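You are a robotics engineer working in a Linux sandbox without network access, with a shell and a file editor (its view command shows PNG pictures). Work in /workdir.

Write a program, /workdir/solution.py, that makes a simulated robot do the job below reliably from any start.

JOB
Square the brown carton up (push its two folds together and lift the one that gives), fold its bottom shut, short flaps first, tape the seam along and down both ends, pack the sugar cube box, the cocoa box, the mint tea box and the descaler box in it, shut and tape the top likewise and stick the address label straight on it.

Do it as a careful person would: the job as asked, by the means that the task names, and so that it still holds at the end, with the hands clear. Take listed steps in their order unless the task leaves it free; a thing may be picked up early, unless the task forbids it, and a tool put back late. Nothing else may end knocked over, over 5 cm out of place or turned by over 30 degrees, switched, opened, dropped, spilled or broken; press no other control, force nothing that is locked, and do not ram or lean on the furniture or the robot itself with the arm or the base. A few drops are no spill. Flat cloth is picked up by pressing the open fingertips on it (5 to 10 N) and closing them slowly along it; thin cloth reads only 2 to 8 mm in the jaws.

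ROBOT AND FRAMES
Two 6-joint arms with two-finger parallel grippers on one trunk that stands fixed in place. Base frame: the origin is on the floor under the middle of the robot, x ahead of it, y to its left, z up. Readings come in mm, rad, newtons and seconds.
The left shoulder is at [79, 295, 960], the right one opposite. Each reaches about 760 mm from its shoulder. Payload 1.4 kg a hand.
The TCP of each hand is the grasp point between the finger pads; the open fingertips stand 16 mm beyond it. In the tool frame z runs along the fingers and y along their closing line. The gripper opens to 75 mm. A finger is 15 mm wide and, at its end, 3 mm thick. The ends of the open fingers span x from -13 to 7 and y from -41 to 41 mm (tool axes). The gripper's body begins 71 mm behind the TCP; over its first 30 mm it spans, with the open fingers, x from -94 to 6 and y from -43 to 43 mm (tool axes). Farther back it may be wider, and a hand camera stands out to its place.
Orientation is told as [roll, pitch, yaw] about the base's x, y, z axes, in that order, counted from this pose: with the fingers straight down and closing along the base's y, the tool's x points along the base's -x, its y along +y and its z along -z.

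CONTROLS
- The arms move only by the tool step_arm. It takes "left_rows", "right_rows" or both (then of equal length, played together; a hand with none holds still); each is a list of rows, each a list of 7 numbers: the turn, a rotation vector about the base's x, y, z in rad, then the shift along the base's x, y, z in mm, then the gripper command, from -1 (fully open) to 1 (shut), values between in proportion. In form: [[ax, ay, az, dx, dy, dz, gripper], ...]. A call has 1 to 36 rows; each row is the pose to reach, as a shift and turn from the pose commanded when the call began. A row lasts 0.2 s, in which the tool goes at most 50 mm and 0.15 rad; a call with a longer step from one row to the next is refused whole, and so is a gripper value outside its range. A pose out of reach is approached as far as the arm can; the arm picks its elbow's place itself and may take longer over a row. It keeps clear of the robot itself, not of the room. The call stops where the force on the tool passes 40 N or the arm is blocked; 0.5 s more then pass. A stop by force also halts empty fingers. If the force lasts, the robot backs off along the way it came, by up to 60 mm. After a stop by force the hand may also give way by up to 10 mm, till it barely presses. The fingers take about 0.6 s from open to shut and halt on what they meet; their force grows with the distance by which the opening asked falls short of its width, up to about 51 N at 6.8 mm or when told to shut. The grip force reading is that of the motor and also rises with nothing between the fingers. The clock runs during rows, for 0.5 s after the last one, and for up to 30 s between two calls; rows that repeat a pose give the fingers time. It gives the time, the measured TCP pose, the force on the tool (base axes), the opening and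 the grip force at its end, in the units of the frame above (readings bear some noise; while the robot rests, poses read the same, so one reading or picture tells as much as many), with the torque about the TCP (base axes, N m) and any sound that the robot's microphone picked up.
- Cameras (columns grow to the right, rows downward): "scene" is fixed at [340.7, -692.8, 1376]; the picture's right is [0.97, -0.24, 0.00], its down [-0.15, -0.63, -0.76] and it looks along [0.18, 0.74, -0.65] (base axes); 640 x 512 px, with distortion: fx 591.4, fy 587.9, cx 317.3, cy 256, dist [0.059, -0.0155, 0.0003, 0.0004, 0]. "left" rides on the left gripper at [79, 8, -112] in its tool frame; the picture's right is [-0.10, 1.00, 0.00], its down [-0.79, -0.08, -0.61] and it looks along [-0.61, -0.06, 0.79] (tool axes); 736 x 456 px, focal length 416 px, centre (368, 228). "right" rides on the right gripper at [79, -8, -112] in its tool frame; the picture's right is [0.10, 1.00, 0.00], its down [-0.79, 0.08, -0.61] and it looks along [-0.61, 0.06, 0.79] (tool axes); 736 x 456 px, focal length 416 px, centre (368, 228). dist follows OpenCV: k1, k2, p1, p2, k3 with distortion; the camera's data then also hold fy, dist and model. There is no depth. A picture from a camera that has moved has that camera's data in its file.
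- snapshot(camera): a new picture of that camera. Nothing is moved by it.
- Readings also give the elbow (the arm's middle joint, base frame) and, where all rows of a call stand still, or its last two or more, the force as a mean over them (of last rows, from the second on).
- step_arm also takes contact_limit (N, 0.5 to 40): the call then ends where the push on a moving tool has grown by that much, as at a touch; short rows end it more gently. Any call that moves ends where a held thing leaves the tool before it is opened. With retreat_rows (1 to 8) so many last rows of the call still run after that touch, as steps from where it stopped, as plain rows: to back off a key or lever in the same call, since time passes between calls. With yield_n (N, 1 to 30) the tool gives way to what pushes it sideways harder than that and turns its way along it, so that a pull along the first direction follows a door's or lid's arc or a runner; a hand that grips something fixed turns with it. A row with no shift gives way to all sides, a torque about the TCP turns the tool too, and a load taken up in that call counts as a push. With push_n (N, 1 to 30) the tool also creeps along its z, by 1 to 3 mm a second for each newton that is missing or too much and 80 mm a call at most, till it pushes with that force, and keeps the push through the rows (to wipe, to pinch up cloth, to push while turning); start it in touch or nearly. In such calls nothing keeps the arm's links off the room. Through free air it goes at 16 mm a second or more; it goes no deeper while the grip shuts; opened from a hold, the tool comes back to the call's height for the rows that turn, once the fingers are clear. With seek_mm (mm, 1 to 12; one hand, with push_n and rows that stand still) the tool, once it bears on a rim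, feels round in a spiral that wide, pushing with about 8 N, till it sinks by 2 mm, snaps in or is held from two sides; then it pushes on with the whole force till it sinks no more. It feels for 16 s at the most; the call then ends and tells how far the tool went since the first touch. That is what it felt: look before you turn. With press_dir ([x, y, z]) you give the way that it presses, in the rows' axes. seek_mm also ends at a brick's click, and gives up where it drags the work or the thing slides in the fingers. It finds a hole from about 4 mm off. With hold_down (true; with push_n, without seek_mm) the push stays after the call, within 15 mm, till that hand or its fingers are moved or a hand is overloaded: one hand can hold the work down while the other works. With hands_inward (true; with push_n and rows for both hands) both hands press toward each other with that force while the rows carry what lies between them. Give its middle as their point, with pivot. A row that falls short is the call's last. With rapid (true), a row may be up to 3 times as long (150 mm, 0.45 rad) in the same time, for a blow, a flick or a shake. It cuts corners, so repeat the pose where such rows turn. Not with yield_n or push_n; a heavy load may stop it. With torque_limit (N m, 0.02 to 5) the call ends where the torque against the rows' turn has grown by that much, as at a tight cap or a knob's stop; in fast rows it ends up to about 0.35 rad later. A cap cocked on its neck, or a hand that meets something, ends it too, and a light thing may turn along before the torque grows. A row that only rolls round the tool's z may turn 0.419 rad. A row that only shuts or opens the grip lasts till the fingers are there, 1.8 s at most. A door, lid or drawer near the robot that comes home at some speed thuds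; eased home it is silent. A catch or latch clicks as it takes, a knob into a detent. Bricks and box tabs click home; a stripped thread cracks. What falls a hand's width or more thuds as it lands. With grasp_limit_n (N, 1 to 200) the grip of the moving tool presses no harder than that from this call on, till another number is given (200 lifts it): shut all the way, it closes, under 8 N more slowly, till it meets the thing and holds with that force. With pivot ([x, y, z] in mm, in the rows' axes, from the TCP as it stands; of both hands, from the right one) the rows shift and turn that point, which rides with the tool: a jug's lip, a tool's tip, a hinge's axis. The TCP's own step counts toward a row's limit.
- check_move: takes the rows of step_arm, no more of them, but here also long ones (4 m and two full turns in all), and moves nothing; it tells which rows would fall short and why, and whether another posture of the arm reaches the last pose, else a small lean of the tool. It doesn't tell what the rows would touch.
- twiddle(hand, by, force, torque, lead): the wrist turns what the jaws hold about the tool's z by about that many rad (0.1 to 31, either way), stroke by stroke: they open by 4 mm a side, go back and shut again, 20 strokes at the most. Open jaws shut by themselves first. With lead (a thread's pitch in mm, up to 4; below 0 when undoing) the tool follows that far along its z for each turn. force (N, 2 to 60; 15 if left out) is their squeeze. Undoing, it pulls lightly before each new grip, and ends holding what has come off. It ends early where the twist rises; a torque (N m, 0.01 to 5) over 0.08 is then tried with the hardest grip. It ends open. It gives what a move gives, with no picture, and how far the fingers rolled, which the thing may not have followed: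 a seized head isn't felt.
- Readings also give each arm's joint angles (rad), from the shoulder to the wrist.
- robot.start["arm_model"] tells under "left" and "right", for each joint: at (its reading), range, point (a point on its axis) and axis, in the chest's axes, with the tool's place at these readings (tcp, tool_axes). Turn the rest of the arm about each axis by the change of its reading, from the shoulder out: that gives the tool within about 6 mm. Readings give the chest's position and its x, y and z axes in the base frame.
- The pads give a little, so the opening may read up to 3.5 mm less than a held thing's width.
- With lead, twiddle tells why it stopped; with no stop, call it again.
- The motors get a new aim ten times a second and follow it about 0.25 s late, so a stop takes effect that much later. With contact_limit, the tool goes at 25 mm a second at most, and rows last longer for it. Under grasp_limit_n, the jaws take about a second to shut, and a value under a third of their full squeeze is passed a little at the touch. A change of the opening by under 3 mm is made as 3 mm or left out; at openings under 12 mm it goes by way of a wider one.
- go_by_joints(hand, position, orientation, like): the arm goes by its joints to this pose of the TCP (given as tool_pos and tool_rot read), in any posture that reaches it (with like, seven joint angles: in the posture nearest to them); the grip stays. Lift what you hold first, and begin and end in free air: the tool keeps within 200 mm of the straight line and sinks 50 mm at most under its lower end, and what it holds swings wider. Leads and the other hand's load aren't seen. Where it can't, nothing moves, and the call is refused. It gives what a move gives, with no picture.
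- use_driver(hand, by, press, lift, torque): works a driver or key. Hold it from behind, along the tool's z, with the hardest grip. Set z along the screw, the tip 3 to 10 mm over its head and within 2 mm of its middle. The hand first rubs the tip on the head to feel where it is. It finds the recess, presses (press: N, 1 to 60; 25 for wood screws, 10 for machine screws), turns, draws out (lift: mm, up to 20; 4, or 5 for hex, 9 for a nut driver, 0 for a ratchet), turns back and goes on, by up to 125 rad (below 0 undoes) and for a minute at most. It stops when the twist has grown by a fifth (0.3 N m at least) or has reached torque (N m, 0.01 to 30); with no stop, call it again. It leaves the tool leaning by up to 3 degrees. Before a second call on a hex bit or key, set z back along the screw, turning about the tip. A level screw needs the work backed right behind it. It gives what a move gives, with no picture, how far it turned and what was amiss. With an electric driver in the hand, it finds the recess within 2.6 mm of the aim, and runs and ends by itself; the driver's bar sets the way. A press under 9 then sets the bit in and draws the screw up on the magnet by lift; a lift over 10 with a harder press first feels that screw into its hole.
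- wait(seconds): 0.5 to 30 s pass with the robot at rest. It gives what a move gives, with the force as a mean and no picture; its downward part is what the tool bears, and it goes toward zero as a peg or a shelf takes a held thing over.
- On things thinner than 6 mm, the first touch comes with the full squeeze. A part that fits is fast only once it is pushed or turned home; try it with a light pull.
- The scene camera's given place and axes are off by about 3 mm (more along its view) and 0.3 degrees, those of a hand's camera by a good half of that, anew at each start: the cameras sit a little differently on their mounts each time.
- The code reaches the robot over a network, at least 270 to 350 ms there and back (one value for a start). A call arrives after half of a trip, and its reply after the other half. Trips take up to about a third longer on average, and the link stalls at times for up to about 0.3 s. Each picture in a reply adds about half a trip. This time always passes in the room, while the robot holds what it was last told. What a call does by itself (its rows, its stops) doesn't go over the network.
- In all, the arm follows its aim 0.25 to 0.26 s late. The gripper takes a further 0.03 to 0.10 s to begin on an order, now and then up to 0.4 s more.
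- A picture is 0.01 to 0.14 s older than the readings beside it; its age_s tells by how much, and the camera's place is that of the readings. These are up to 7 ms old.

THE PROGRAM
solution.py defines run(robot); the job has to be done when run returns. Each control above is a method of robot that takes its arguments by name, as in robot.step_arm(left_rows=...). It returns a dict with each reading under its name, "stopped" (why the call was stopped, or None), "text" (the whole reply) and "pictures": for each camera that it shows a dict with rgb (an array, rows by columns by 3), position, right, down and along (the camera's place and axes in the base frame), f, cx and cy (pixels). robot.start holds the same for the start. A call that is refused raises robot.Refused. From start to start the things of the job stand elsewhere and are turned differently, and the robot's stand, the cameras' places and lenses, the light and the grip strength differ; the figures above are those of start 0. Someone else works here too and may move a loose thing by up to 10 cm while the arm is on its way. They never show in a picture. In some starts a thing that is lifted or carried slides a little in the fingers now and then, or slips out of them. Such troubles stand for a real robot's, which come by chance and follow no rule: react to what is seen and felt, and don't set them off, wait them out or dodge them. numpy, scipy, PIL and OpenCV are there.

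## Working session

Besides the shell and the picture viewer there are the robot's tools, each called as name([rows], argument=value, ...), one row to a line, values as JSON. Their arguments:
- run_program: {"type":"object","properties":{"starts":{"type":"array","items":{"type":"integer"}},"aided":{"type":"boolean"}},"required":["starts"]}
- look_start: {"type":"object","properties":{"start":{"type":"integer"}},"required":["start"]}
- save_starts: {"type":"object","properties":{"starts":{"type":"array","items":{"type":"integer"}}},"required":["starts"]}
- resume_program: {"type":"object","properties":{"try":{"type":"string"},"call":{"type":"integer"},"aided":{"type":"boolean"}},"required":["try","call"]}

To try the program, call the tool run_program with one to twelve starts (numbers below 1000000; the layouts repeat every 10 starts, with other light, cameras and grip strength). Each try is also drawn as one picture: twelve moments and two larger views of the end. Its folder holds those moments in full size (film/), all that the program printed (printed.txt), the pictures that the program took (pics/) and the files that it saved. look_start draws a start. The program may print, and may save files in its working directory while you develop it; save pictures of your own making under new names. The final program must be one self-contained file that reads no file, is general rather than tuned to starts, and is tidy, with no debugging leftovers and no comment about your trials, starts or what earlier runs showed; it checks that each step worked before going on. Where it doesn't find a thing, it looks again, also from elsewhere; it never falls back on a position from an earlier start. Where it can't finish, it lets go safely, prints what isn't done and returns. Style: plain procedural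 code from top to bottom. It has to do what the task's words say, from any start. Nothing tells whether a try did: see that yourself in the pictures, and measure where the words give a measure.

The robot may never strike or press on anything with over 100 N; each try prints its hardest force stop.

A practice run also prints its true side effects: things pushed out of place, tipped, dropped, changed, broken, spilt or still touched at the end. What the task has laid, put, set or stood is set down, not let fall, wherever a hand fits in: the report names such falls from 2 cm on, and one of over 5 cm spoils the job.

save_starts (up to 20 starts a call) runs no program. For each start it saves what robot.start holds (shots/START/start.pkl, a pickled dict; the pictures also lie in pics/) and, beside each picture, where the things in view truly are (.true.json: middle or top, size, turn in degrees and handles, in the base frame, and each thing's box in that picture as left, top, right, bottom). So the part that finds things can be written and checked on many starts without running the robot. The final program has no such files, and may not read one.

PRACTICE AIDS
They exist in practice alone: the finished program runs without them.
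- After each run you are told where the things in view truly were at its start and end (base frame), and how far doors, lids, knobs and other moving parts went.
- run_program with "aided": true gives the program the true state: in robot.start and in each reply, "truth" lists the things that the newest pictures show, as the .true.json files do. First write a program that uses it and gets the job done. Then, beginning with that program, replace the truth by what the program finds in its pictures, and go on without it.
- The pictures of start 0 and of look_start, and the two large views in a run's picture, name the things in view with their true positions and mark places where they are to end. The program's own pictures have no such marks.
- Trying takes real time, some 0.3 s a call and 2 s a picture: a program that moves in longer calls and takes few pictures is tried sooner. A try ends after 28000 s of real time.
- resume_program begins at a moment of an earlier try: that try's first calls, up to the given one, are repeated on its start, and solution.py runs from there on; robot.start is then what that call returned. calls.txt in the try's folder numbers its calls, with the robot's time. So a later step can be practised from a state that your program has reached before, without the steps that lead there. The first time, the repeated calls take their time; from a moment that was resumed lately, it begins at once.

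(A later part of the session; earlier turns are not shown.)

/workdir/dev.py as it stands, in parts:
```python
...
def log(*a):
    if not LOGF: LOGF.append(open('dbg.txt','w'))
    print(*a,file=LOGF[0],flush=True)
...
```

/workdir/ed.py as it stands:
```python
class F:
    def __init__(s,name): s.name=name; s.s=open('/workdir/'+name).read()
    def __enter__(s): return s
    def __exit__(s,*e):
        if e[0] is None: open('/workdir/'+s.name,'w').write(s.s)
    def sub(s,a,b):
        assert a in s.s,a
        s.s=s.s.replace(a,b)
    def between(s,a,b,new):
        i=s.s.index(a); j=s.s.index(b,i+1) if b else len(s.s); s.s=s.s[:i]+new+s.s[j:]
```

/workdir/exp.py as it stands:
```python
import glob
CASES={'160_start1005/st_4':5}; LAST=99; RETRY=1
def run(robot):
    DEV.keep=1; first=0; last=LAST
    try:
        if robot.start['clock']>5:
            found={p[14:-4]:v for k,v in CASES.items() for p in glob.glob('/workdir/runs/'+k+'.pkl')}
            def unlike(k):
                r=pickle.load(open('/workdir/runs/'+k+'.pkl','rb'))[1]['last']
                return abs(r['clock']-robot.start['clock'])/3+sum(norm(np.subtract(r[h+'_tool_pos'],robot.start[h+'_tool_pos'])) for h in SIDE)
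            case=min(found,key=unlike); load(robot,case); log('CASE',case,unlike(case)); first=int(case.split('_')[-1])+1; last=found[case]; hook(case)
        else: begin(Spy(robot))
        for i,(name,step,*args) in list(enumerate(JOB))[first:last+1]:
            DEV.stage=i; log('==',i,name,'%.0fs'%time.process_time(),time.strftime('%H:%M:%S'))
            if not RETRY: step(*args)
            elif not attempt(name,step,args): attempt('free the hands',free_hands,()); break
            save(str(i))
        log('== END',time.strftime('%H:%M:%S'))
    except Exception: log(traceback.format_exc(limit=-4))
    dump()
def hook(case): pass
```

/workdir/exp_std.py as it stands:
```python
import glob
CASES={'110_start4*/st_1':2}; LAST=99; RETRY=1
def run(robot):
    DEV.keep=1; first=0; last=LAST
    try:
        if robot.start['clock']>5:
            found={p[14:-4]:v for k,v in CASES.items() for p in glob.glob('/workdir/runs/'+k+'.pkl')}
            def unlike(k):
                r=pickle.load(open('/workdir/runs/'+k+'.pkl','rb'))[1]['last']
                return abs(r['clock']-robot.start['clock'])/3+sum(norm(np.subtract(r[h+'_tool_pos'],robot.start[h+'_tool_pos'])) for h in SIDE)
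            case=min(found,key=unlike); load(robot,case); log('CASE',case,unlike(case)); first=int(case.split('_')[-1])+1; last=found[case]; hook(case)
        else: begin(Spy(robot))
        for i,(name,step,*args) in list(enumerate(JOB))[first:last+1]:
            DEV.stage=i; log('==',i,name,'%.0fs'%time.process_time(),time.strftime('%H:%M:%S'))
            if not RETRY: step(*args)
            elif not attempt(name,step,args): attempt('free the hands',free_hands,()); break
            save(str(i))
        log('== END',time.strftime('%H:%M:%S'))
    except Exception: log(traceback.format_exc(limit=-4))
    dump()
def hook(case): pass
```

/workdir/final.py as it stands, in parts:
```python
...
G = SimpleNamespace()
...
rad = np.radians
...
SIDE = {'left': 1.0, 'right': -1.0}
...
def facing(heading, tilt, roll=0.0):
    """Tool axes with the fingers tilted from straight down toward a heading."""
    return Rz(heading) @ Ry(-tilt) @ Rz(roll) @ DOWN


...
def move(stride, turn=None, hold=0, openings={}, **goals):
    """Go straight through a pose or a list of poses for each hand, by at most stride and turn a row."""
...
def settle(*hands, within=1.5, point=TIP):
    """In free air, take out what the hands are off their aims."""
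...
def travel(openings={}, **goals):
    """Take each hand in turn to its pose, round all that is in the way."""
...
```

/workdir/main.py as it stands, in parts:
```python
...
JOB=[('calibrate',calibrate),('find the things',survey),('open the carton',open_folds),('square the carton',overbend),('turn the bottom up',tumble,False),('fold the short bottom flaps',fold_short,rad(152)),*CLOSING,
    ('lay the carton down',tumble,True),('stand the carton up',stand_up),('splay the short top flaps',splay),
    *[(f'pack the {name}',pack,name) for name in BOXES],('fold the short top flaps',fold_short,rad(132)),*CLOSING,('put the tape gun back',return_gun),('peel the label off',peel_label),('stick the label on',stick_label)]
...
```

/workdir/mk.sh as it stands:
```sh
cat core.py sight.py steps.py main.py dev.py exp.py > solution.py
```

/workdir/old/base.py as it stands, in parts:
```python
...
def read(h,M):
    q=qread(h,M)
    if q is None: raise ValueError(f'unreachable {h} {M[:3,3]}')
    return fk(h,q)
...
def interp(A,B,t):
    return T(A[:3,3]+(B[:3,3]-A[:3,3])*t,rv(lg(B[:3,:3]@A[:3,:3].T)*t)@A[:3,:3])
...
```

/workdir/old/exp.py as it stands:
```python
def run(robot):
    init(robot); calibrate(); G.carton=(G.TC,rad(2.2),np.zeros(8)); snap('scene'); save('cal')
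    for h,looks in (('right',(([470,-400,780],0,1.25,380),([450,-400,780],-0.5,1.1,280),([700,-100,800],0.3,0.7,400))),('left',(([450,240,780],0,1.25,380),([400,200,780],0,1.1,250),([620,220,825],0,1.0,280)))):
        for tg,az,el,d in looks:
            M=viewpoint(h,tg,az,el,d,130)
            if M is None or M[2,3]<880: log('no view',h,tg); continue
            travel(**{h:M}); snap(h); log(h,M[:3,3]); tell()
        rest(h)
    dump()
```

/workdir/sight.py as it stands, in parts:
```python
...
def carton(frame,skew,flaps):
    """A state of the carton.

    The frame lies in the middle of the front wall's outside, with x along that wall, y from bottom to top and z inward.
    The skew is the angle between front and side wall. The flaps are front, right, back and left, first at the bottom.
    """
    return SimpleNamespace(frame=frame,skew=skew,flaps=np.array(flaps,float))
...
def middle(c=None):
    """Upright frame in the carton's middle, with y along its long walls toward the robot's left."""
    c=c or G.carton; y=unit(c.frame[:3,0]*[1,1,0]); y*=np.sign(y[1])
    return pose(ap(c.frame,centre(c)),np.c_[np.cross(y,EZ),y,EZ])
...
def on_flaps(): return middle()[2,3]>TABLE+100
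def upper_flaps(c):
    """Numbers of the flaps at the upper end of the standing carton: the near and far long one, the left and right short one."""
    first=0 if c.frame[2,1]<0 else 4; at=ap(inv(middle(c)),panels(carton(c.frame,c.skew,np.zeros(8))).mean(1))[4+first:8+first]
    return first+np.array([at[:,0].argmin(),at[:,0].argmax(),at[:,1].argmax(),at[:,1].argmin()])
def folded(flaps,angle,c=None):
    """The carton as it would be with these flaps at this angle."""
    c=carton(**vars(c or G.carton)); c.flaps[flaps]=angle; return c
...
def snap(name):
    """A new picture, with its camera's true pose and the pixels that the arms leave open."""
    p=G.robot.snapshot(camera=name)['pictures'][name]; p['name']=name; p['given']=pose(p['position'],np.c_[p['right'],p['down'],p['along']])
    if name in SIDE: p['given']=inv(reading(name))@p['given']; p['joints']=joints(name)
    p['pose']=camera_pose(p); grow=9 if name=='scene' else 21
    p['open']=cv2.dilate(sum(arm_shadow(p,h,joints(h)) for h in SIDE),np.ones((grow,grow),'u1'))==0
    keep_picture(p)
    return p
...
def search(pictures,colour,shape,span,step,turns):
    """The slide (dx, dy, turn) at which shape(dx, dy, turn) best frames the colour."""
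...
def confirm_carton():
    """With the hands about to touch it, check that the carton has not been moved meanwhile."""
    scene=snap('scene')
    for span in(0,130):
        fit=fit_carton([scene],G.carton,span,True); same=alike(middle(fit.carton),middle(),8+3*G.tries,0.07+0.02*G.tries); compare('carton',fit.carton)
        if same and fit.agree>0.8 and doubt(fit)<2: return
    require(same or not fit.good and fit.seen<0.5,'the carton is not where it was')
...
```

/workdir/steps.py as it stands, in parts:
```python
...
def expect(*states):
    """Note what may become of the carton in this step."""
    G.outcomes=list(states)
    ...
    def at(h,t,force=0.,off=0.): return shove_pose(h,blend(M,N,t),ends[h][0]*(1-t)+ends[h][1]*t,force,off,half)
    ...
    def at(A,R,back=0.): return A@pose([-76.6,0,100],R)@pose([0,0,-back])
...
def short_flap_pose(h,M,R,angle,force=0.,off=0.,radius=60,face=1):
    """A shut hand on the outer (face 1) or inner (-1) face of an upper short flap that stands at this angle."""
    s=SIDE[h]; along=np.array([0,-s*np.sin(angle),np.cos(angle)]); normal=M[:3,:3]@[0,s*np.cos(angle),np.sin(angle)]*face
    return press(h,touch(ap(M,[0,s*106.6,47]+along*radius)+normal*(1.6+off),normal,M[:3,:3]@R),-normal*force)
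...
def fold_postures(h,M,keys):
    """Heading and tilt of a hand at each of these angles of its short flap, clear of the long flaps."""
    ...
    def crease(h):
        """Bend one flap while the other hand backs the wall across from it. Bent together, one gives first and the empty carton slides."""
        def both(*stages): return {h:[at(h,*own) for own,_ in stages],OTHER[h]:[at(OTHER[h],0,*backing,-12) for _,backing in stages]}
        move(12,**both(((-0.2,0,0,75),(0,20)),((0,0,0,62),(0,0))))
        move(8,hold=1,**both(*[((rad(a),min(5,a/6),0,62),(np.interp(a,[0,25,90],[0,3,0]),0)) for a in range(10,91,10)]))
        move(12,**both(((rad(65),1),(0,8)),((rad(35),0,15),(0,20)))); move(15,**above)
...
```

```bash
cd /workdir && for r in 161 162 163; do echo $r; ls runs/${r}_start1005/pics | grep png | tr '\n' ' '; echo; grep -v -e fold_lean -e "best of" runs/${r}_start1005/dbg.txt | cut -c1-220 | head -32; done
```

```text
161
167_scene.png 170_scene.png 176_scene.png 177_left.png 178_right.png 
CASE 160_start1005/st_4 0.8404401145198923
== 5 probe 1s 17:26:10
  postures left [array([1.3, 1.1]), array([1.3, 1.1]), array([1.3, 0.9]), array([1.3, 0.8]), array([1.3, 0.2])]
  postures right [array([1.3, 1.1]), array([1.3, 1.1]), array([1.3, 0.9]), array([1.3, 0.8]), array([1.3, 0.2])]
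#133 t=354 L [ 431.6  143.6 1023.4] e=[-0.7  0.6  0.7] F=[0.6 1.2 0.9] w=0.0; 
#134 t=360 R [ 447.8 -186.4 1024.9] e=[2.2 1.3 4. ] F=[-1.8 -0.9 -0.8] w=0.0; 
  carton ['scene'] [ 1.7 -0.3] [-0.3 -0.   0.   0.  -1.3  0. ] seen 0.18 agree 0.94 doubt 0.8 cover 6538
  SEE carton [445. -21. 877.] 92 sk 87 [-1 -2  2  1  0  0  0  0] err [ 4.9 -2.8  0.7] -0.5 true sk 87 [0 0 0 0 0 0 0 1] tilt 0
#136 t=362 R [ 446.  -186.6 1022.8] e=[0.4 1.1 1.8] F=[-0.2 -0.1  1.2] w=0.0; 
#137 t=363 R [ 446.5 -187.4 1018.3] e=[ 0.9  0.2 -2.8] F=[1.3 0.1 2.1] w=0.0; 
#138 t=364 R [ 444.8 -188.3 1019. ] e=[-0.8 -0.7 -2.1] F=[ 0.8 -0.3 -0.8] w=0.0; 
#139 t=368 L [433.1 108.6 990.3] e=[-0.5  0.5  3. ] F=[0.1 1.4 0.9] w=0.0; R [ 443.2 -151.5  987.6] e=[-0.6 -2.6  0.1] F=[ 4.4 -2.3  0.9] w=0.0; 
#140 t=369 L [432.9 108.5 991.1] e=[-0.7  0.5  1.8] F=[1.4 0.6 0.4] w=0.0; R [ 442.1 -150.8  988.3] e=[-1.8 -2.  -1.2] F=[-0.2  0.5 -2.6] w=0.0; 
Traceback (most recent call last):
  File "solution.py", line 1483, in run
    if not RETRY: step(*args)
                  ~~~~^^^^^^^
  File "solution.py", line 1501, in probe
    log(a,{k[13:]:(v.get('now'),v['centre']) for k,v in t.items() if k.startswith('brown')})
                                ~^^^^^^^^^^
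KeyError: 'centre'

162
168_scene.png 171_scene.png 177_scene.png 178_left.png 179_right.png 181_scene.png 182_left.png 183_right.png 185_scene.png 186_left.png 187_right.png 189_scene.png 190_left.png 191_right.png 193_scene.png 194_left.png 195_right.png 
CASE 160_start1005/st_4 0.8404401145198923
== 5 probe 1s 17:26:57
  postures left [array([1.3, 1.1]), array([1.3, 1.1]), array([1.3, 0.9]), array([1.3, 0.8]), array([1.3, 0.2])]
  postures right [array([1.3, 1.1]), array([1.3, 1.1]), array([1.3, 0.9]), array([1.3, 0.8]), array([1.3, 0.2])]
#133 t=354 L [ 431.5  144.6 1022.4] e=[-0.8  1.6 -0.3] F=[-0.5  0.9  0.1] w=0.0; 
#134 t=360 R [ 447.9 -186.5 1024.1] e=[2.3 1.2 3.1] F=[-0.4 -2.4 -0.2] w=0.0; 
  carton ['scene'] [ 1.5 -0. ] [-0.2  0.   0.   0.  -0.2  0. ] seen 0.17 agree 0.94 doubt 0.8 cover 6627
  SEE carton [444. -20. 877.] 92 sk 87 [-1 -2  2  3  0  0  0  0] err [ 4.8 -2.4  0.6] -0.4 true sk 87 [0 0 0 0 2 0 0 1] tilt 0
#136 t=362 L [ 431.   142.7 1022.2] e=[-1.3 -0.3 -0.5] F=[-2.1  0.8 -0.3] w=0.0; R [ 446.3 -186.7 1022.3] e=[0.7 1.  1.3] F=[ 1.3 -0.6  1.2] w=0.0; 
#137 t=363 R [ 445.1 -188.5 1019.8] e=[-0.5 -0.8 -1.2] F=[ 1.8 -0.6  1.3] w=0.0; 
#138 t=364 R [ 445.  -187.6 1019.7] e=[-0.6  0.  -1.3] F=[ 3.6 -1.7  0.3] w=0.0; 
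#139 t=367 L [433.7 106.7 990.8] e=[ 0.  -1.3  3.5] F=[-3.4  1.7 -1.2] w=0.0; R [ 443.9 -150.   988.3] e=[ 0.  -1.1  0.8] F=[ 4.6 -0.7  1.1] w=0.0; 
#140 t=368 L [432.8 106.8 991.2] e=[-0.8 -1.2  1.9] F=[-4.6  1.5 -1.5] w=0.0; R [ 441.5 -150.2  988.3] e=[-2.4 -1.5 -1.3] F=[-1.3  0.5 -2.4] w=0.0; 
0 {'': (None, [363.0, -17.0, 876.0]), 'right bottom flap': (-0.0, [444.0, -125.0, 961.0]), 'left bottom flap': (0.0, [435.0, 89.0, 961.0]), 'right wall': (86.6, [444.0, -125.0, 876.0]), 'left wall': (86.6, [435.0, 89.0, 
#144 t=372 L [435.2  90.1 991.1] e=[3.1 4.4 0.7] F=[-3.9  3.4 -2.1] w=0.0; R [ 441.7 -133.9  989.3] e=[ 1.2 -7.5 -1. ] F=[-4.8 -3.3 -0.8] w=0.0; 
15 {'': (None, [363.0, -18.0, 876.0]), 'right bottom flap': (6.7, [444.0, -121.0, 961.0]), 'left bottom flap': (6.6, [435.0, 83.0, 961.0]), 'right wall': (86.6, [444.0, -126.0, 876.0]), 'front bottom flap': (0.0, [363.0,
#148 t=375 L [435.8  77.9 983.4] e=[ 6.3 12.2  1. ] F=[-4.2  5.9 -0.1] w=0.0; R [ 443.4 -120.1  983.4] e=[  7.  -13.7   0.7] F=[ 1.5 -5.3  1.2] w=0.0; 
30 {'': (None, [363.0, -18.0, 876.0]), 'right bottom flap': (20.2, [444.0, -113.0, 959.0]), 'left bottom flap': (17.0, [435.0, 76.0, 960.0]), 'right wall': (86.6, [444.0, -126.0, 876.0]), 'left wall': (86.6, [435.0, 88.0
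#152 t=377 L [436.   62.4 974.7] e=[8.5 9.2 7. ] F=[-3.2  5.9  0.9] w=0.0; R [ 441.7 -105.3  974.6] e=[  8.1 -11.4   6. ] F=[-3.  -5.2  0.7] w=0.0; 
45 {'': (None, [363.0, -18.0, 876.0]), 'right bottom flap': (36.2, [444.0, -103.0, 954.0]), 'left bottom flap': (32.2, [435.0, 67.0, 956.0]), 'right wall': (86.6, [444.0, -126.0, 876.0]), 'left wall': (86.6, [435.0, 88.0
#156 t=380 L [436.   53.2 967.4] e=[ 9.2  4.4 14.4] F=[-3.8  4.5  1.5] w=0.0; R [442.3 -96.4 967.8] e=[ 9.7 -7.3 13.4] F=[-4.1 -4.9  1.7] w=0.0; 
60 {'': (None, [363.0, -18.0, 876.0]), 'right bottom flap': (48.0, [444.0, -98.0, 949.0]), 'left bottom flap': (43.5, [435.0, 61.0, 951.0]), 'right wall': (86.6, [444.0, -126.0, 876.0]), 'left wall': (86.6, [435.0, 88.0,
SAVED 5 call 159
== END 17:27:19
163
168_scene.png 171_scene.png 176_scene.png 177_left.png 178_right.png 
CASE 160_start1005/st_4 0.8404401145198923
== 5 probe 1s 17:28:17
  postures left [array([1.3, 1.1]), array([1.3, 1.1]), array([1.3, 0.9]), array([1.3, 0.8]), array([1.3, 0.2])]
  postures right [array([1.3, 1.1]), array([1.3, 1.1]), array([1.3, 0.9]), array([1.3, 0.8]), array([1.3, 0.2])]
#133 t=354 L [ 432.3  144.1 1023.6] e=[-0.   1.1  0.9] F=[-0.9  0.5  0.2] w=0.0; 
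#134 t=360 R [ 447.8 -186.4 1024.9] e=[2.2 1.3 4. ] F=[-1.1 -0.4 -0.6] w=0.0; 
  carton ['scene'] [ 1.6 -0.4] [-0.3 -0.   0.   0.  -1.3 -1.7] seen 0.18 agree 0.94 doubt 0.8 cover 6531
  SEE carton [445. -21. 877.] 92 sk 87 [-1 -4  2  2  0  0  0  0] err [ 4.9 -2.8  0.6] -0.5 true sk 87 [0 0 0 0 2 0 0 1] tilt 0
#136 t=362 R [ 445.5 -186.7 1022.8] e=[-0.1  1.   1.7] F=[-0.7 -0.4  1. ] w=0.0; 
#137 t=363 R [ 446.  -187.1 1021.6] e=[0.4 0.6 0.6] F=[-0.4  0.2  2.2] w=0.0; 
#138 t=366 L [433.8 109.2 992. ] e=[0.2 1.2 4.8] F=[-2.9  1.   0. ] w=0.0; R [ 444.  -149.9  985.3] e=[ 0.2 -1.  -2.2] F=[ 3.6 -2.3  0.4] w=0.0; 
#139 t=370 L [436.1  57.  974.7] e=[ 9.5  8.3 21.8] F=[-7.2  8.4  3.4] w=0.0; R [ 440.4 -116.3  952.4] e=[  7.9 -28.   -3.1] F=[ 0.5 -7.6  3.5] w=0.0; 
{'': (None, [379.0, 2.0, 876.0]), 'right bottom flap': (11.4, [467.0, -103.0, 961.0]), 'right wall': (79.0, [467.0, -111.0, 876.0]), 'front bottom flap': (-8.1, [374.0, 1.0, 965.0]), 'left wall': (79.0, [445.0, 102.0, 87
SAVED 5 call 142
== END 17:28:29
```

```bash
cd /workdir && python3 - <<'E'
from ed import F
with F('steps.py') as f:
    f.between("    def crease(h):","    above={h:at(h,keys[h][0],0,0,102)","")
E
grep -n "def fold_short" -A 20 steps.py | cut -c1-220; grep -n "on_flaps" *.py | grep -v -e final -e solution | cut -c1-200; grep -n "^def press" -A 8 core.py | cut -c1-220;  grep -n "^def move" -A 32 core.py | cut -c1-220; grep -n "def probe" -A 24 runs/163_start1005/solution.py | cut -c1-250
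```

```text
350:def fold_short(farthest):
351-    """Press both short flaps in past level and hold them there, so that they stay down."""
352-    M=middle(); flaps=upper_flaps(G.carton)[2:]; splayed=dict(zip(SIDE,np.maximum(-G.carton.flaps[flaps],0))); rest=farthest*0.62
353-    keys={h:[-splayed[h]-0.33,0,0.7,1.4,farthest] for h in SIDE}; postures={h:fold_postures(h,M,keys[h]) for h in SIDE}; expect(folded(flaps,rest))
354-    def at(h,angle,*how):
355-        heading,tilt=(np.interp(angle,keys[h],values) for values in postures[h])
356-        return short_flap_pose(h,M,facing(-SIDE[h]*heading,tilt),angle,*how)
357-    above={h:at(h,keys[h][0],0,0,102) for h in SIDE}; travel({'left':0,'right':0},**above); confirm_carton(); settle('left','right')
358-    if on_flaps(): crease('right'); crease('left')
359-    move(10,**{h:[at(h,keys[h][0]*(1-t),2*t*splayed[h],0,max(80-66*t,58-3*G.tries)) for t in np.linspace(0,1,7)] for h in SIDE})
360-    move(10,**{h:[at(h,rad(a),min(4,a/10+3*splayed[h])) for a in range(0,61,10)] for h in SIDE})
361-    move(10,hold=2,**{h:[at(h,a,0.5+a*2+splayed[h],0,np.interp(a,[1.2,2,2.3,2.6],[60,55,55,60])) for a in np.linspace(rad(70),farthest,9)] for h in SIDE})
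362-    log('  short',[ap(inv(M)@here(h),TIP) for h in SIDE])
363-    require(all(ap(inv(M)@here(h),TIP)[2]<75+60*np.cos(farthest) for h in SIDE),'a short flap has not gone down'); wait(30)
364-    move(10,**{h:[at(h,*stage) for stage in((farthest-0.26,3.5,0,55),(farthest-0.52,2,0,55),(rest,0,0,55),(rest,0,15,50))] for h in SIDE})
365-    move(12,**{h:toward(h,G.aim[h],EZ*70+M[:3,1]*SIDE[h]*20) for h in SIDE})
366-    review(*G.outcomes); require(G.carton.flaps[flaps].min()>rad(55),'a short flap has not stayed down')
367-def roll_pose(M,side,angle,back=0.,force=0.):
368-    """The left hand on the end of the far (side 1) or near (-1) long flap."""
369-    P=M@pose([side*(76.6-52*np.sin(angle)),94,50.5+52*np.cos(angle)],Ry(-side*angle)@facing(-PI/2,rad(72)))
370-    return press('left',P@pose([0,0,-back]),-EZ*force)
sight.py:56:def on_flaps(): return middle()[2,3]>TABLE+100
steps.py:358:    if on_flaps(): crease('right'); crease('left')
steps.py:435:    for force in np.array([1,0.8,0.6])*(12 if on_flaps() else 8):
steps.py:450:        if on_flaps(): yield shove_reach('right',M,[(1.2,0.7),(1.2,0.9),(1.2,1.15)])
steps_keep.py:382:    points=surroundings(); others=surroundings('tape gun'); on_flaps=middle()[2,3]>TABLE+100
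steps_keep.py:386:        if on_flaps: yield max(reachable('right',shove_pose('right',M,(-1.2,tilt),7),shove_pose('right',M,(-1.2,tilt),0,25)) for tilt in(0.7,0.9,1.15))
steps_v126.py:393:    points=surroundings(); others=surroundings('tape gun'); on_flaps=middle()[2,3]>TABLE+100
steps_v126.py:397:        if on_flaps: yield max(reachable('right',shove_pose('right',M,(-1.2,tilt),7),shove_pose('right',M,(-1.2,tilt),0,25)) for tilt in(0.7,0.9,1.15))
138:def press(h,M,force,point=TIP):
139-    """The aim that makes the soft arm push with this force, or as hard as it may, while its tool is held at M."""
140-    q=angles(h,M)
141-    if q is None or not np.any(force): return M
142-    offsets,strain=flex(h,M,force,point); return posed(h,q+offsets/max(1,strain))
143-def facing(heading,tilt,roll=0.):
144-    """Tool axes with the fingers tilted from straight down toward a heading."""
145-    return Rz(heading)@Ry(-tilt)@Rz(roll)@DOWN
146-def tip(place,R,point=TIP):
195:def move(stride,turn=None,hold=0,openings={},**goals):
196-    """Go straight through a pose or a list of poses for each hand, by at most stride and turn a row."""
197-    goals={h:[G.aim[h]]+(way if isinstance(way,list) else [way]) for h,way in goals.items()}
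198-    paths={h:[] for h in goals}; turn=turn or min(0.13,stride*0.005)
199-    for k in range(1,len(next(iter(goals.values())))):
200-        n=max(steps(way[k-1],way[k],stride,turn) for way in goals.values())
201-        for h,way in goals.items(): paths[h]+=[blend(way[k-1],way[k],(i+1)/n) for i in range(n)]
202-    play({h:path+path[-1:]*hold for h,path in paths.items()},openings)
203-def miss(h,point=TIP):
204-    """From where a point of the tool should be to where it is."""
205-    return ap(here(h),point)-ap(G.aim[h],point)
206-def settle(*hands,within=1.5,point=TIP):
207-    """In free air, take out what the hands are off their aims."""
208-    for _ in range(3):
209-        off=[h for h in hands if norm(miss(h,point))>within or apart(here(h),G.aim[h])[1]>within*0.012]
210-        if not off: return
211-        for h in off:
212-            error=G.q[h]-joints(h); lag=np.where(abs(error)>0.003,np.sign(error)*FRICTION,G.lag[h]); onward=lag*G.lag[h]>0
213-            G.trim[h]=np.clip(G.trim[h]+np.where(onward,error,error/2),-0.06,0.06); G.lag[h]=np.where(onward,G.lag[h],lag*0.6)
214-        play({h:[G.aim[h]]*2 for h in off})
215-def grip(h,opening,**options):
216-    try: play({h:[G.aim[h]]*5},{h:opening},**options)
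217-    except Trouble: anchor(h); play({h:[G.aim[h]]*5},{h:opening},**options)
218-def wait(seconds): G.last=G.robot.wait(seconds=seconds)
219-
220-#### Keeping clear
221-FINGER=np.array([(7,0,16),(-13,0,16),(7,3.5,16),(-13,3.5,16),(7,0,-71),(7,23,-62),(7,23,-71),(7,6,-8),(-62,0,-48),(-62,0,-71),(-62,23,-62),(-62,23,-71)],float)
222-HAND_BALLS=np.array([(-3,0,0,12),(-22,0,-42,36),(-44,0,-85,62),(-44,0,-150,38),(-44,0,-205,42),(80,0,-114,28),(30,0,-158,14)],float)
223-def hand_parts(w):
224-    """Convex pieces of a hand that is open by w: fingers, their slides, body, motor, camera, bracket and wrist."""
225-    parts=[FINGER*[1,s,1]+[0,s*w/2,0] for s in(1,-1)]
226-    for s in(1,-1): parts+=[block((-96,s*w/2,-72),(-36,s*(w/2+24),-50)),block((-36,s*(w/2+23),-80),(8,s*(w/2-39),-62))]
227-    parts+=[block((-94,-43,-101),(6,43,-71)),block((-76,-32,-240),(-12,32,-100)),block((62,-24,-132),(98,24,-96))]
1490:def probe(farthest):
1491-    M=middle(); flaps=upper_flaps(G.carton)[2:]; splayed=dict(zip(SIDE,np.maximum(-G.carton.flaps[flaps],0))); rest=farthest*0.62
1492-    keys={h:[-splayed[h]-0.33,0,0.7,1.4,farthest] for h in SIDE}; postures={h:fold_postures(h,M,keys[h]) for h in SIDE}; expect(folded(flaps,rest))
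1493-    def at(h,angle,*how):
1494-        heading,tilt=(np.interp(angle,keys[h],values) for values in postures[h])
1495-        return short_flap_pose(h,M,facing(-SIDE[h]*heading,tilt),angle,*how)
1496-    travel({'left':0,'right':0},**{h:at(h,keys[h][0],0,0,102) for h in SIDE}); confirm_carton(); settle('left','right')
1497-    move(10,**{h:[at(h,keys[h][0]*(1-t),2*t*splayed[h],0,max(80-66*t,58-3*G.tries)) for t in np.linspace(0,1,7)] for h in SIDE})
1498-    def look():
1499-        t={}
1500-        for cam in('scene','left','right'): snap(cam); t.update(DEV.truth)
1501-        log({k[13:]:(v.get('now'),v.get('centre')) for k,v in t.items() if k.startswith('brown') and 'top' not in k})
1502-    move(10,**{h:[at(h,rad(a),min(4,a/10+3*splayed[h])) for a in range(0,61,10)] for h in SIDE}); look()
1503-JOB[5]=('probe',probe,rad(152))
```

```bash
cd /workdir && python3 - <<'E'
from ed import F
with F('steps.py') as f:
    f.sub("    if on_flaps(): crease('right'); crease('left')\n","")
E
cat > probe_short.py <<'E'
def probe(farthest):
    M=middle(); flaps=upper_flaps(G.carton)[2:]; splayed=dict(zip(SIDE,np.maximum(-G.carton.flaps[flaps],0))); rest=farthest*0.62
    keys={h:[-splayed[h]-0.33,0,0.7,1.4,farthest] for h in SIDE}; postures={h:fold_postures(h,M,keys[h]) for h in SIDE}; expect(folded(flaps,rest))
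    def at(h,angle,*how):
        heading,tilt=(np.interp(angle,keys[h],values) for values in postures[h])
        return short_flap_pose(h,M,facing(-SIDE[h]*heading,tilt),angle,*how)
    travel({'left':0,'right':0},**{h:at(h,keys[h][0],0,0,102) for h in SIDE}); confirm_carton(); settle('left','right')
    move(10,**{h:[at(h,keys[h][0]*(1-t),2*t*splayed[h],0,max(80-66*t,R0)) for t in np.linspace(0,1,7)] for h in SIDE})
    def look():
        t={}
        for cam in('scene',): snap(cam); t.update(DEV.truth)
        log({k[13:]:(v.get('now'),v.get('centre')) for k,v in t.items() if k.startswith('brown') and 'top' not in k})
    move(STRIDE,**{h:[at(h,rad(a),min(4,a/10+3*splayed[h]),0,np.interp(a,*RS)) for a in range(0,61,10)] for h in SIDE}); look()
JOB[5]=('probe',probe,rad(152))
E
sed -e "s/^CASES=.*/CASES={'160_start1005\/st_4':5}; LAST=99; RETRY=0; R0=66; STRIDE=10; RS=([0,10,30,60],[66,60,50,52])/" exp_std.py > exp.py; cat probe_short.py >> exp.py; sh mk.sh
```

```text
(no output)
```

resume_program(try="160_start1005", call=132, aided=true)

```text
start 1005: the program ran to its end; ended at 370 s after 8 calls; force stops 0; side effects: parcel left bottom is still touched; parcel right bottom is still touched; picture: runs/166_start1005/film.png
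truly, at the start (base frame, mm): brown carton middle [508.0, -119.0, 752.0], turned -74.0 degrees; sugar cube box middle [424.0, 153.0, 768.0], turned 20.0 degrees; brown carton inside top [465.0, -131.0, 828.0], turned -74.0 degrees; cocoa box middle [412.0, 259.0, 770.0], turned -13.0 degrees; mint tea box middle [537.0, 156.0, 770.0], turned -15.0 degrees; descaler box middle [534.0, 264.0, 765.0], turned -2.0 degrees; address label middle [668.0, 182.0, 825.0], turned -69.0 degrees; brown carton left bottom flap middle [418.0, -113.0, 758.0], turned to 0.0 degrees (shut 90.0, open 0.0); brown carton front bottom flap middle [423.0, -143.0, 752.0], turned to 0.0 degrees (shut 90.0, open 0.0); brown carton left wall middle [500.0, -90.0, 758.0], turned to 2.0 degrees (shut 90.0, open 0.0); brown carton back bottom flap middle [464.0, -287.0, 761.0], turned to 0.0 degrees (shut 90.0, open 0.0); brown carton right bottom flap middle [477.0, -315.0, 754.0], turned to -0.0 degrees (shut 90.0, open 0.0); brown carton back wall middle [550.0, -263.0, 761.0], turned to 178.0 degrees (shut 90.0, open 0.0); brown carton left top flap middle [582.0, -66.0, 758.0], turned to 0.0 degrees (shut 90.0, open 0.0); brown carton front top flap middle [594.0, -94.0, 752.0], turned to 0.0 degrees (shut 90.0, open 0.0); teal t-shirt middle [488.0, 492.0, 799.0], its own corners (two of the hem, then the upper outer ends) [[495.0, 400.0, 758.0], [470.0, 503.0, 757.0], [611.0, 412.0, 767.0], [428.0, 425.0, 756.0]], the middle of its top edge [519.0, 601.0, 759.0], 12% lying open
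truly, at the end (base frame, mm): brown carton middle [382.0, 3.0, 876.0], turned -84.0 degrees; cocoa box middle [412.0, 259.0, 770.0], turned -13.0 degrees; address label middle [668.0, 182.0, 825.0], turned -69.0 degrees; brown carton left bottom flap middle [444.0, 75.0, 951.0], turned to 42.8 degrees (shut 90.0, open 0.0); brown carton right bottom flap middle [470.0, -107.0, 961.0], turned to 7.4 degrees (shut 90.0, open 0.0); brown carton right wall middle [469.0, -111.0, 876.0], turned to 77.4 degrees (shut 90.0, open 0.0); brown carton front bottom flap middle [376.0, 2.0, 965.0], turned to -8.8 degrees (shut 90.0, open 0.0); brown carton left wall middle [447.0, 101.0, 876.0], turned to 77.4 degrees (shut 90.0, open 0.0); brown carton back bottom flap middle [535.0, -13.0, 965.0], turned to 0.0 degrees (shut 90.0, open 0.0); brown carton right top flap middle [469.0, -112.0, 791.0], turned to -0.1 degrees (shut 90.0, open 0.0); brown carton back wall middle [535.0, -13.0, 876.0], turned to 102.6 degrees (shut 90.0, open 0.0); brown carton left top flap middle [447.0, 100.0, 791.0], turned to 1.3 degrees (shut 90.0, open 0.0); brown carton front top flap middle [381.0, 3.0, 788.0], turned to -0.8 degrees (shut 90.0, open 0.0); label feeder middle [692.0, 191.0, 787.0], turned -69.0 degrees; red tape gun middle [507.0, -464.0, 779.0], turned 2.0 degrees
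truly, parts that move: brown carton left bottom flap turns from 90 (shut) to 0 (open) degrees: 0 at the start, 0 to 42.8 on the way, 42.8 at the end; brown carton front bottom flap turns from 90 (shut) to 0 (open) degrees: 0 at the start, -8.8 to 0 on the way, -8.8 at the end; brown carton left wall turns from 90 (shut) to 0 (open) degrees: 2 at the start, 2 to 86.6 on the way, 77.4 at the end; brown carton back bottom flap turns from 90 (shut) to 0 (open) degrees: 0 at the start, 0 to 0 on the way, 0 at the end; brown carton right bottom flap turns from 90 (shut) to 0 (open) degrees: -0 at the start, -0 to 7.4 on the way, 7.4 at the end; brown carton back wall turns from 90 (shut) to 0 (open) degrees: 178 at the start, 93.4 to 178 on the way, 102.6 at the end; brown carton left top flap turns from 90 (shut) to 0 (open) degrees: 0 at the start, 0 to 1.3 on the way, 1.3 at the end; brown carton front top flap turns from 90 (shut) to 0 (open) degrees: 0 at the start, -0.8 to 1.5 on the way, -0.8 at the end
```

```bash
cd /workdir && grep -v -e fold_lean -e "best of" -e postures runs/166_start1005/dbg.txt | cut -c1-600 | tail -7; sed -e "s/^CASES=.*/CASES={'160_start1005\/st_4':5}; LAST=99; RETRY=0; R0=58; STRIDE=4; RS=([0,60],[60,60])/" exp_std.py > exp.py; cat probe_short.py >> exp.py; sh mk.sh
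```

```text
#136 t=362 L [ 433.   143.  1022.2] e=[ 0.8  0.  -0.4] F=[-1.2  0.1 -0.3] w=0.0; R [ 447.3 -186.6 1023.6] e=[1.7 1.  2.6] F=[-0.9 -0.5  0.8] w=0.0; 
#137 t=363 R [ 445.4 -187.1 1021.1] e=[-0.3  0.6  0.1] F=[-0.4  0.6  1.4] w=0.0; 
#138 t=366 L [432.9 107.4 995.5] e=[-0.9 -0.7  0.2] F=[-3.8  0.9 -1.7] w=0.0; R [ 443.1 -151.5  994. ] e=[-0.9 -2.5 -1.4] F=[ 4.4 -2.1  0.9] w=0.0; 
#139 t=369 L [439.5  59.6 975.9] e=[13.1  3.8 27.1] F=[-2.5  5.5  5.6] w=0.0; R [ 433.7 -118.6  945.1] e=[  0.5 -23.5  -6.7] F=[-1.2 -6.8  0.3] w=0.0; 
{'': (None, [382.0, 3.0, 876.0]), 'right bottom flap': (7.4, [470.0, -107.0, 961.0]), 'right wall': (77.4, [469.0, -111.0, 876.0]), 'front bottom flap': (-8.8, [376.0, 2.0, 965.0]), 'left wall': (77.4, [447.0, 101.0, 876.0]), 'back bottom flap': (0.0, [535.0, -13.0, 965.0]), 'back wall': (102.6, [534.0, -13.0, 876.0])}
SAVED 5 call 140
== END 17:41:50
```

resume_program(try="160_start1005", call=132, aided=true)

```text
start 1005: the program ran to its end; ended at 372 s after 8 calls; force stops 0; side effects: parcel left bottom is still touched; parcel right bottom is still touched; picture: runs/167_start1005/film.png
truly, at the start (base frame, mm): brown carton middle [508.0, -119.0, 752.0], turned -74.0 degrees; sugar cube box middle [424.0, 153.0, 768.0], turned 20.0 degrees; brown carton inside top [465.0, -131.0, 828.0], turned -74.0 degrees; cocoa box middle [412.0, 259.0, 770.0], turned -13.0 degrees; mint tea box middle [537.0, 156.0, 770.0], turned -15.0 degrees; descaler box middle [534.0, 264.0, 765.0], turned -2.0 degrees; address label middle [668.0, 182.0, 825.0], turned -69.0 degrees; brown carton left bottom flap middle [418.0, -113.0, 758.0], turned to 0.0 degrees (shut 90.0, open 0.0); brown carton front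 bottom flap middle [423.0, -143.0, 752.0], turned to 0.0 degrees (shut 90.0, open 0.0); brown carton left wall middle [500.0, -90.0, 758.0], turned to 2.0 degrees (shut 90.0, open 0.0); brown carton back bottom flap middle [464.0, -287.0, 761.0], turned to 0.0 degrees (shut 90.0, open 0.0); brown carton right bottom flap middle [477.0, -315.0, 754.0], turned to -0.0 degrees (shut 90.0, open 0.0); brown carton back wall middle [550.0, -263.0, 761.0], turned to 178.0 degrees (shut 90.0, open 0.0); brown carton left top flap middle [582.0, -66.0, 758.0], turned to 0.0 degrees (shut 90.0, open 0.0); brown carton front top flap middle [594.0, -94.0, 752.0], turned to 0.0 degrees (shut 90.0, open 0.0); teal t-shirt middle [488.0, 492.0, 799.0], its own corners (two of the hem, then the upper outer ends) [[495.0, 400.0, 758.0], [470.0, 503.0, 757.0], [611.0, 412.0, 767.0], [428.0, 425.0, 756.0]], the middle of its top edge [519.0, 601.0, 759.0], 12% lying open
truly, at the end (base frame, mm): brown carton middle [363.0, -17.0, 876.0], turned -88.0 degrees; cocoa box middle [412.0, 259.0, 770.0], turned -13.0 degrees; address label middle [668.0, 182.0, 825.0], turned -69.0 degrees; brown carton right bottom flap middle [445.0, -97.0, 950.0], turned to 46.1 degrees (shut 90.0, open 0.0); brown carton left bottom flap middle [435.0, 62.0, 951.0], turned to 44.1 degrees (shut 90.0, open 0.0); brown carton right wall middle [445.0, -125.0, 876.0], turned to 86.6 degrees (shut 90.0, open 0.0); brown carton front bottom flap middle [363.0, -17.0, 965.0], turned to 0.0 degrees (shut 90.0, open 0.0); brown carton left wall middle [436.0, 89.0, 876.0], turned to 86.6 degrees (shut 90.0, open 0.0); brown carton back bottom flap middle [517.0, -19.0, 965.0], turned to 0.0 degrees (shut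 90.0, open 0.0); brown carton back wall middle [517.0, -19.0, 876.0], turned to 93.4 degrees (shut 90.0, open 0.0); brown carton right top flap middle [444.0, -125.0, 792.0], turned to -0.1 degrees (shut 90.0, open 0.0); brown carton back top flap middle [516.0, -19.0, 788.0], turned to 0.5 degrees (shut 90.0, open 0.0); brown carton front top flap middle [364.0, -17.0, 788.0], turned to 1.3 degrees (shut 90.0, open 0.0); label feeder middle [692.0, 191.0, 787.0], turned -69.0 degrees; red tape gun middle [507.0, -464.0, 779.0], turned 2.0 degrees
truly, parts that move: brown carton left bottom flap turns from 90 (shut) to 0 (open) degrees: 0 at the start, 0 to 44.1 on the way, 44.1 at the end; brown carton front bottom flap turns from 90 (shut) to 0 (open) degrees: 0 at the start, 0 to 0 on the way, 0 at the end; brown carton left wall turns from 90 (shut) to 0 (open) degrees: 2 at the start, 2 to 86.6 on the way, 86.6 at the end; brown carton back bottom flap turns from 90 (shut) to 0 (open) degrees: 0 at the start, 0 to 0 on the way, 0 at the end; brown carton right bottom flap turns from 90 (shut) to 0 (open) degrees: -0 at the start, -0 to 46.1 on the way, 46.1 at the end; brown carton back wall turns from 90 (shut) to 0 (open) degrees: 178 at the start, 93.4 to 178 on the way, 93.4 at the end; brown carton left top flap turns from 90 (shut) to 0 (open) degrees: 0 at the start, 0 to 1.3 on the way, 1.3 at the end; brown carton front top flap turns from 90 (shut) to 0 (open) degrees: 0 at the start, 0 to 1.5 on the way, 1.3 at the end
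```

```bash
cd /workdir && grep -v -e fold_lean -e "best of" -e postures runs/167_start1005/dbg.txt | cut -c1-600 | tail -7
```

```text
#136 t=362 L [ 434.   143.1 1023.8] e=[1.8 0.1 1.2] F=[0.9 0.9 1. ] w=0.0; R [ 447.7 -187.  1022.4] e=[2.1 0.6 1.4] F=[-0.2 -0.3  0.7] w=0.0; 
#137 t=363 L [ 432.6  141.9 1023.5] e=[ 0.4 -1.1  0.9] F=[0.8 1.6 0.7] w=0.0; R [ 446.7 -187.  1021.6] e=[1.1 0.6 0.6] F=[-1.4 -0.1 -1.8] w=0.0; 
#138 t=366 L [433.2 106.4 989.1] e=[-0.5 -1.6  1.8] F=[-4.8  0.9 -2.3] w=0.0; R [ 444.9 -150.4  987.5] e=[ 0.9 -1.4  0.1] F=[ 4.3 -2.   0.9] w=0.0; 
#139 t=372 L [436.2  51.6 968.4] e=[ 9.4  2.8 15.5] F=[-4.   5.9  1.5] w=0.0; R [442.1 -98.9 966.3] e=[ 9.4 -9.9 11.7] F=[-0.2 -5.   4.3] w=0.0; 
{'': (None, [363.0, -17.0, 876.0]), 'right bottom flap': (46.1, [445.0, -97.0, 950.0]), 'right wall': (86.6, [445.0, -125.0, 876.0]), 'front bottom flap': (0.0, [363.0, -17.0, 965.0]), 'left wall': (86.6, [436.0, 89.0, 876.0]), 'back bottom flap': (0.0, [517.0, -19.0, 965.0]), 'back wall': (93.4, [517.0, -19.0, 876.0])}
SAVED 5 call 140
== END 17:42:24
```

```bash
cd /workdir && cat > tmp/sk.py <<'E'
import glob,re
for d in sorted(glob.glob('runs/1[45]*_start*')):
    try: L=open(d+'/dbg.txt').read().split('\n')
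    except: continue
    i=[k for k,l in enumerate(L) if l.startswith('== 5 ')]
    if not i: continue
    seg=[]
    for l in L[i[0]+1:]:
        if l.startswith('=='): break
        seg.append(l)
    sk=[re.search(r'true sk (\d+)',l).group(1) for l in seg if 'true sk' in l][:1]
    j=[k for k,l in enumerate(seg) if l.startswith('  short')]
    if not j: continue
    calls=[l for l in seg[:j[0]] if l.startswith('#') and 'e=' in l]
    es=re.findall(r'e=\[([^\]]*)\]',calls[-2]); see=[l for l in seg if 'SEE carton' in l]
    print(d[5:],sk,[[round(float(x)) for x in e.split()] for e in es],[re.search(r'\[.*?\] \S+ sk \d+',s).group(0) for s in see[:2]])
E
python3 tmp/sk.py | tail -62
```

```text
142_start60 ['88'] [[8, 4, 17], [10, -5, 11]] ['[432. -24. 877.] 92 sk 88', '[432. -26. 877.] 92 sk 89']
142_start61 ['92'] [[10, 6, 14], [10, -6, 13]] ['[416. -21. 877.] 88 sk 91', '[415. -24. 877.] 88 sk 91']
142_start62 ['91'] [[10, 8, 17], [10, -10, 11]] ['[434.  -9. 877.] 90 sk 90', '[432. -10. 877.] 89 sk 91']
142_start64 ['88'] [[12, 4, 14], [9, -7, 14]] ['[420.  -7. 877.] 92 sk 88', '[419.  -8. 877.] 92 sk 87']
142_start65 ['88'] [[9, 3, 15], [12, -6, 13]] ['[429. -21. 877.] 91 sk 88', '[428. -22. 877.] 91 sk 88']
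142_start66 ['89'] [[11, 10, 14], [10, -10, 11]] ['[434. -24. 877.] 91 sk 89', '[433. -18. 877.] 91 sk 89']
142_start67 ['87'] [[11, 4, 17], [10, -8, 12]] ['[437. -22. 877.] 93 sk 87', '[436. -24. 877.] 92 sk 87']
142_start68 ['90'] [[10, 2, 18], [8, -5, 16]] ['[402. -21. 877.] 89 sk 90', '[402. -21. 877.] 89 sk 90']
142_start69 ['90'] [[12, 7, 16], [8, -11, 10]] ['[431. -26. 877.] 90 sk 90', '[430. -30. 877.] 90 sk 90']
150_start70 ['88'] [[11, 5, 16], [12, -8, 12]] ['[434. -23. 877.] 92 sk 88', '[432. -24. 877.] 92 sk 88']
150_start71 ['93'] [[10, 6, 18], [11, -5, 16]] ['[435.  -5. 877.] 87 sk 94', '[435.  -5. 877.] 87 sk 94']
150_start72 ['90'] [[12, 9, 15], [10, -8, 12]] ['[435. -10. 877.] 89 sk 90', '[433. -13. 877.] 90 sk 90']
150_start73 ['87'] [[12, 7, 15], [11, -5, 16]] ['[434. -22. 877.] 92 sk 87', '[433. -25. 877.] 92 sk 87']
150_start75 ['90'] [[9, 9, 14], [10, -11, 10]] ['[437. -23. 877.] 90 sk 90', '[435. -24. 877.] 90 sk 90']
150_start76 ['87'] [[10, 8, 16], [10, -9, 13]] ['[437. -21. 877.] 92 sk 88', '[437. -21. 877.] 92 sk 88']
150_start77 ['86'] [[12, 10, 14], [11, -8, 12]] ['[435. -24. 877.] 94 sk 85', '[435. -23. 877.] 93 sk 87']
150_start78 ['89'] [[10, 6, 14], [10, -6, 12]] ['[407. -25. 877.] 91 sk 89', '[407. -25. 877.] 91 sk 89']
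150_start79 ['88'] [[11, 6, 13], [9, -8, 11]] ['[430. -22. 877.] 91 sk 89', '[429. -24. 877.] 91 sk 88']
153_start80 ['88'] [[12, 6, 17], [9, -9, 9]] ['[432. -27. 877.] 92 sk 88', '[432. -27. 877.] 92 sk 88']
153_start81 ['91'] [[11, 6, 12], [10, -7, 13]] ['[419. -21. 877.] 89 sk 91', '[419. -24. 877.] 89 sk 91']
153_start82 ['91'] [[12, 7, 13], [12, -6, 14]] ['[433. -10. 877.] 88 sk 91', '[433.  -9. 877.] 88 sk 91']
153_start83 ['85'] [[12, 5, 14], [10, -7, 12]] ['[430. -25. 877.] 95 sk 85', '[430. -25. 877.] 95 sk 85']
153_start84 ['86'] [[12, 8, 13], [11, -8, 14]] ['[422.  -7. 877.] 94 sk 86', '[421.  -8. 877.] 93 sk 87']
153_start85 ['85'] [[12, 7, 16], [10, -8, 15]] ['[432. -20. 877.] 94 sk 85', '[434. -19. 877.] 93 sk 88']
153_start86 ['87'] [[12, 6, 15], [7, -11, 10]] ['[437. -21. 877.] 93 sk 87', '[435. -22. 877.] 92 sk 88']
153_start87 ['89'] [[12, 6, 15], [9, -7, 11]] ['[435. -24. 877.] 91 sk 89', '[433. -27. 877.] 92 sk 89']
153_start88 ['89'] [[13, 7, 11], [10, -6, 14]] ['[405. -20. 877.] 90 sk 89', '[403. -22. 877.] 91 sk 89']
153_start89 ['87'] [[10, 10, 14], [10, -10, 14]] ['[433. -20. 877.] 91 sk 87', '[431. -20. 877.] 91 sk 88']
154_start91 ['89'] [[10, 7, 15], [7, -8, 19]] ['[429. -13. 877.] 94 sk 89', '[429. -13. 877.] 94 sk 89']
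154_start92 ['89'] [[14, 6, 14], [11, -7, 13]] ['[436.  -5. 877.] 90 sk 89', '[434.  -6. 877.] 90 sk 89']
154_start93 ['85'] [[11, 5, 12], [11, -7, 11]] ['[385.  -9. 877.] 94 sk 85', '[383. -11. 877.] 94 sk 87']
154_start94 ['88'] [[10, 5, 10], [10, -7, 13]] ['[403.  -5. 877.] 91 sk 88', '[401.  -6. 877.] 91 sk 88']
154_start95 ['89'] [[10, 6, 14], [9, -9, 10]] ['[439. -24. 877.] 91 sk 89', '[438. -28. 877.] 91 sk 89']
154_start96 ['90'] [[13, 7, 17], [10, -13, 9]] ['[434. -21. 877.] 90 sk 90', '[433. -21. 877.] 91 sk 89']
154_start97 ['88'] [[10, 4, 15], [11, -6, 12]] ['[436. -24. 877.] 92 sk 88', '[436. -24. 877.] 92 sk 88']
154_start98 ['88'] [[11, 4, 11], [10, -6, 8]] ['[402. -22. 877.] 91 sk 89', '[400. -24. 877.] 91 sk 89']
154_start99 ['87'] [[12, 8, 13], [10, -8, 12]] ['[432. -23. 877.] 91 sk 88', '[428. -26. 877.] 92 sk 87']
155_start100 ['90'] [[8, 5, 18], [11, -7, 14]] ['[432. -22. 877.] 90 sk 90', '[430. -24. 877.] 91 sk 90']
155_start101 ['91'] [[12, 6, 14], [12, -5, 18]] ['[421. -20. 877.] 89 sk 91', '[421. -22. 877.] 89 sk 91']
155_start102 ['89'] [[11, 9, 15], [13, -7, 17]] ['[434.  -9. 877.] 91 sk 88', '[431. -13. 877.] 91 sk 88']
155_start103 ['85'] [[11, 7, 14], [14, -8, 14]] ['[450. -25. 877.] 94 sk 86', '[449. -27. 877.] 93 sk 87']
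155_start104 ['86'] [[11, 6, 13], [11, -7, 13]] ['[420.  -7. 877.] 93 sk 87', '[420.  -8. 877.] 93 sk 88']
155_start105 ['88'] [[9, 7, 12], [11, -7, 15]] ['[433. -24. 877.] 93 sk 88', '[435. -24. 877.] 92 sk 88']
155_start106 ['90'] [[12, 6, 13], [11, -9, 14]] ['[437. -19. 877.] 90 sk 91', '[435. -19. 877.] 90 sk 90']
155_start107 ['88'] [[9, 6, 13], [12, -6, 11]] ['[436. -27. 877.] 91 sk 88', '[436. -27. 877.] 91 sk 88']
155_start108 ['89'] [[12, 8, 14], [11, -7, 13]] ['[407. -24. 877.] 91 sk 89', '[406. -26. 877.] 91 sk 88']
155_start109 ['85'] [[10, 6, 15], [12, -14, 14]] ['[429. -25. 877.] 93 sk 85', '[426. -31. 877.] 94 sk 87']
155_start90 ['87'] [[10, 5, 12], [9, -7, 10]] ['[435. -21. 877.] 92 sk 87', '[433. -23. 877.] 92 sk 88']
155_start91 ['90'] [[9, 7, 16], [11, 2, 27]] ['[431.  -9. 877.] 91 sk 90', '[431.  -9. 877.] 91 sk 90']
```

```bash
cd /workdir && python3 - <<'E'
from ed import F
with F('steps.py') as f:
    f.sub("    move(10,**{h:[at(h,rad(a),min(4,a/10+3*splayed[h])) for a in range(0,61,10)] for h in SIDE})\n",
          "    # Slowly, or one flap gives before the other and the light carton slides.\n    move(3,**{h:[at(h,rad(a),min(4,a/10+3*splayed[h])) for a in range(0,61,10)] for h in SIDE})\n")
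    f.sub("    move(10,hold=2,**{h:[at(h,a,0.5+a*2","    move(7,hold=2,**{h:[at(h,a,0.5+a*2")
E
sed -e "s/^CASES=.*/CASES={'160_start1005\/st_4':7,'160_start1004\/st_3':5,'160_start1008\/st_2':3}; LAST=99; RETRY=1/" exp_std.py > exp.py; sh mk.sh; grep SAVED runs/160_start1008/dbg.txt
```

```text
SAVED 0 call 60
SAVED 1 call 62
SAVED 2 call 102
SAVED 3 call 118
SAVED 4 call 146
SAVED 5 call 159
```

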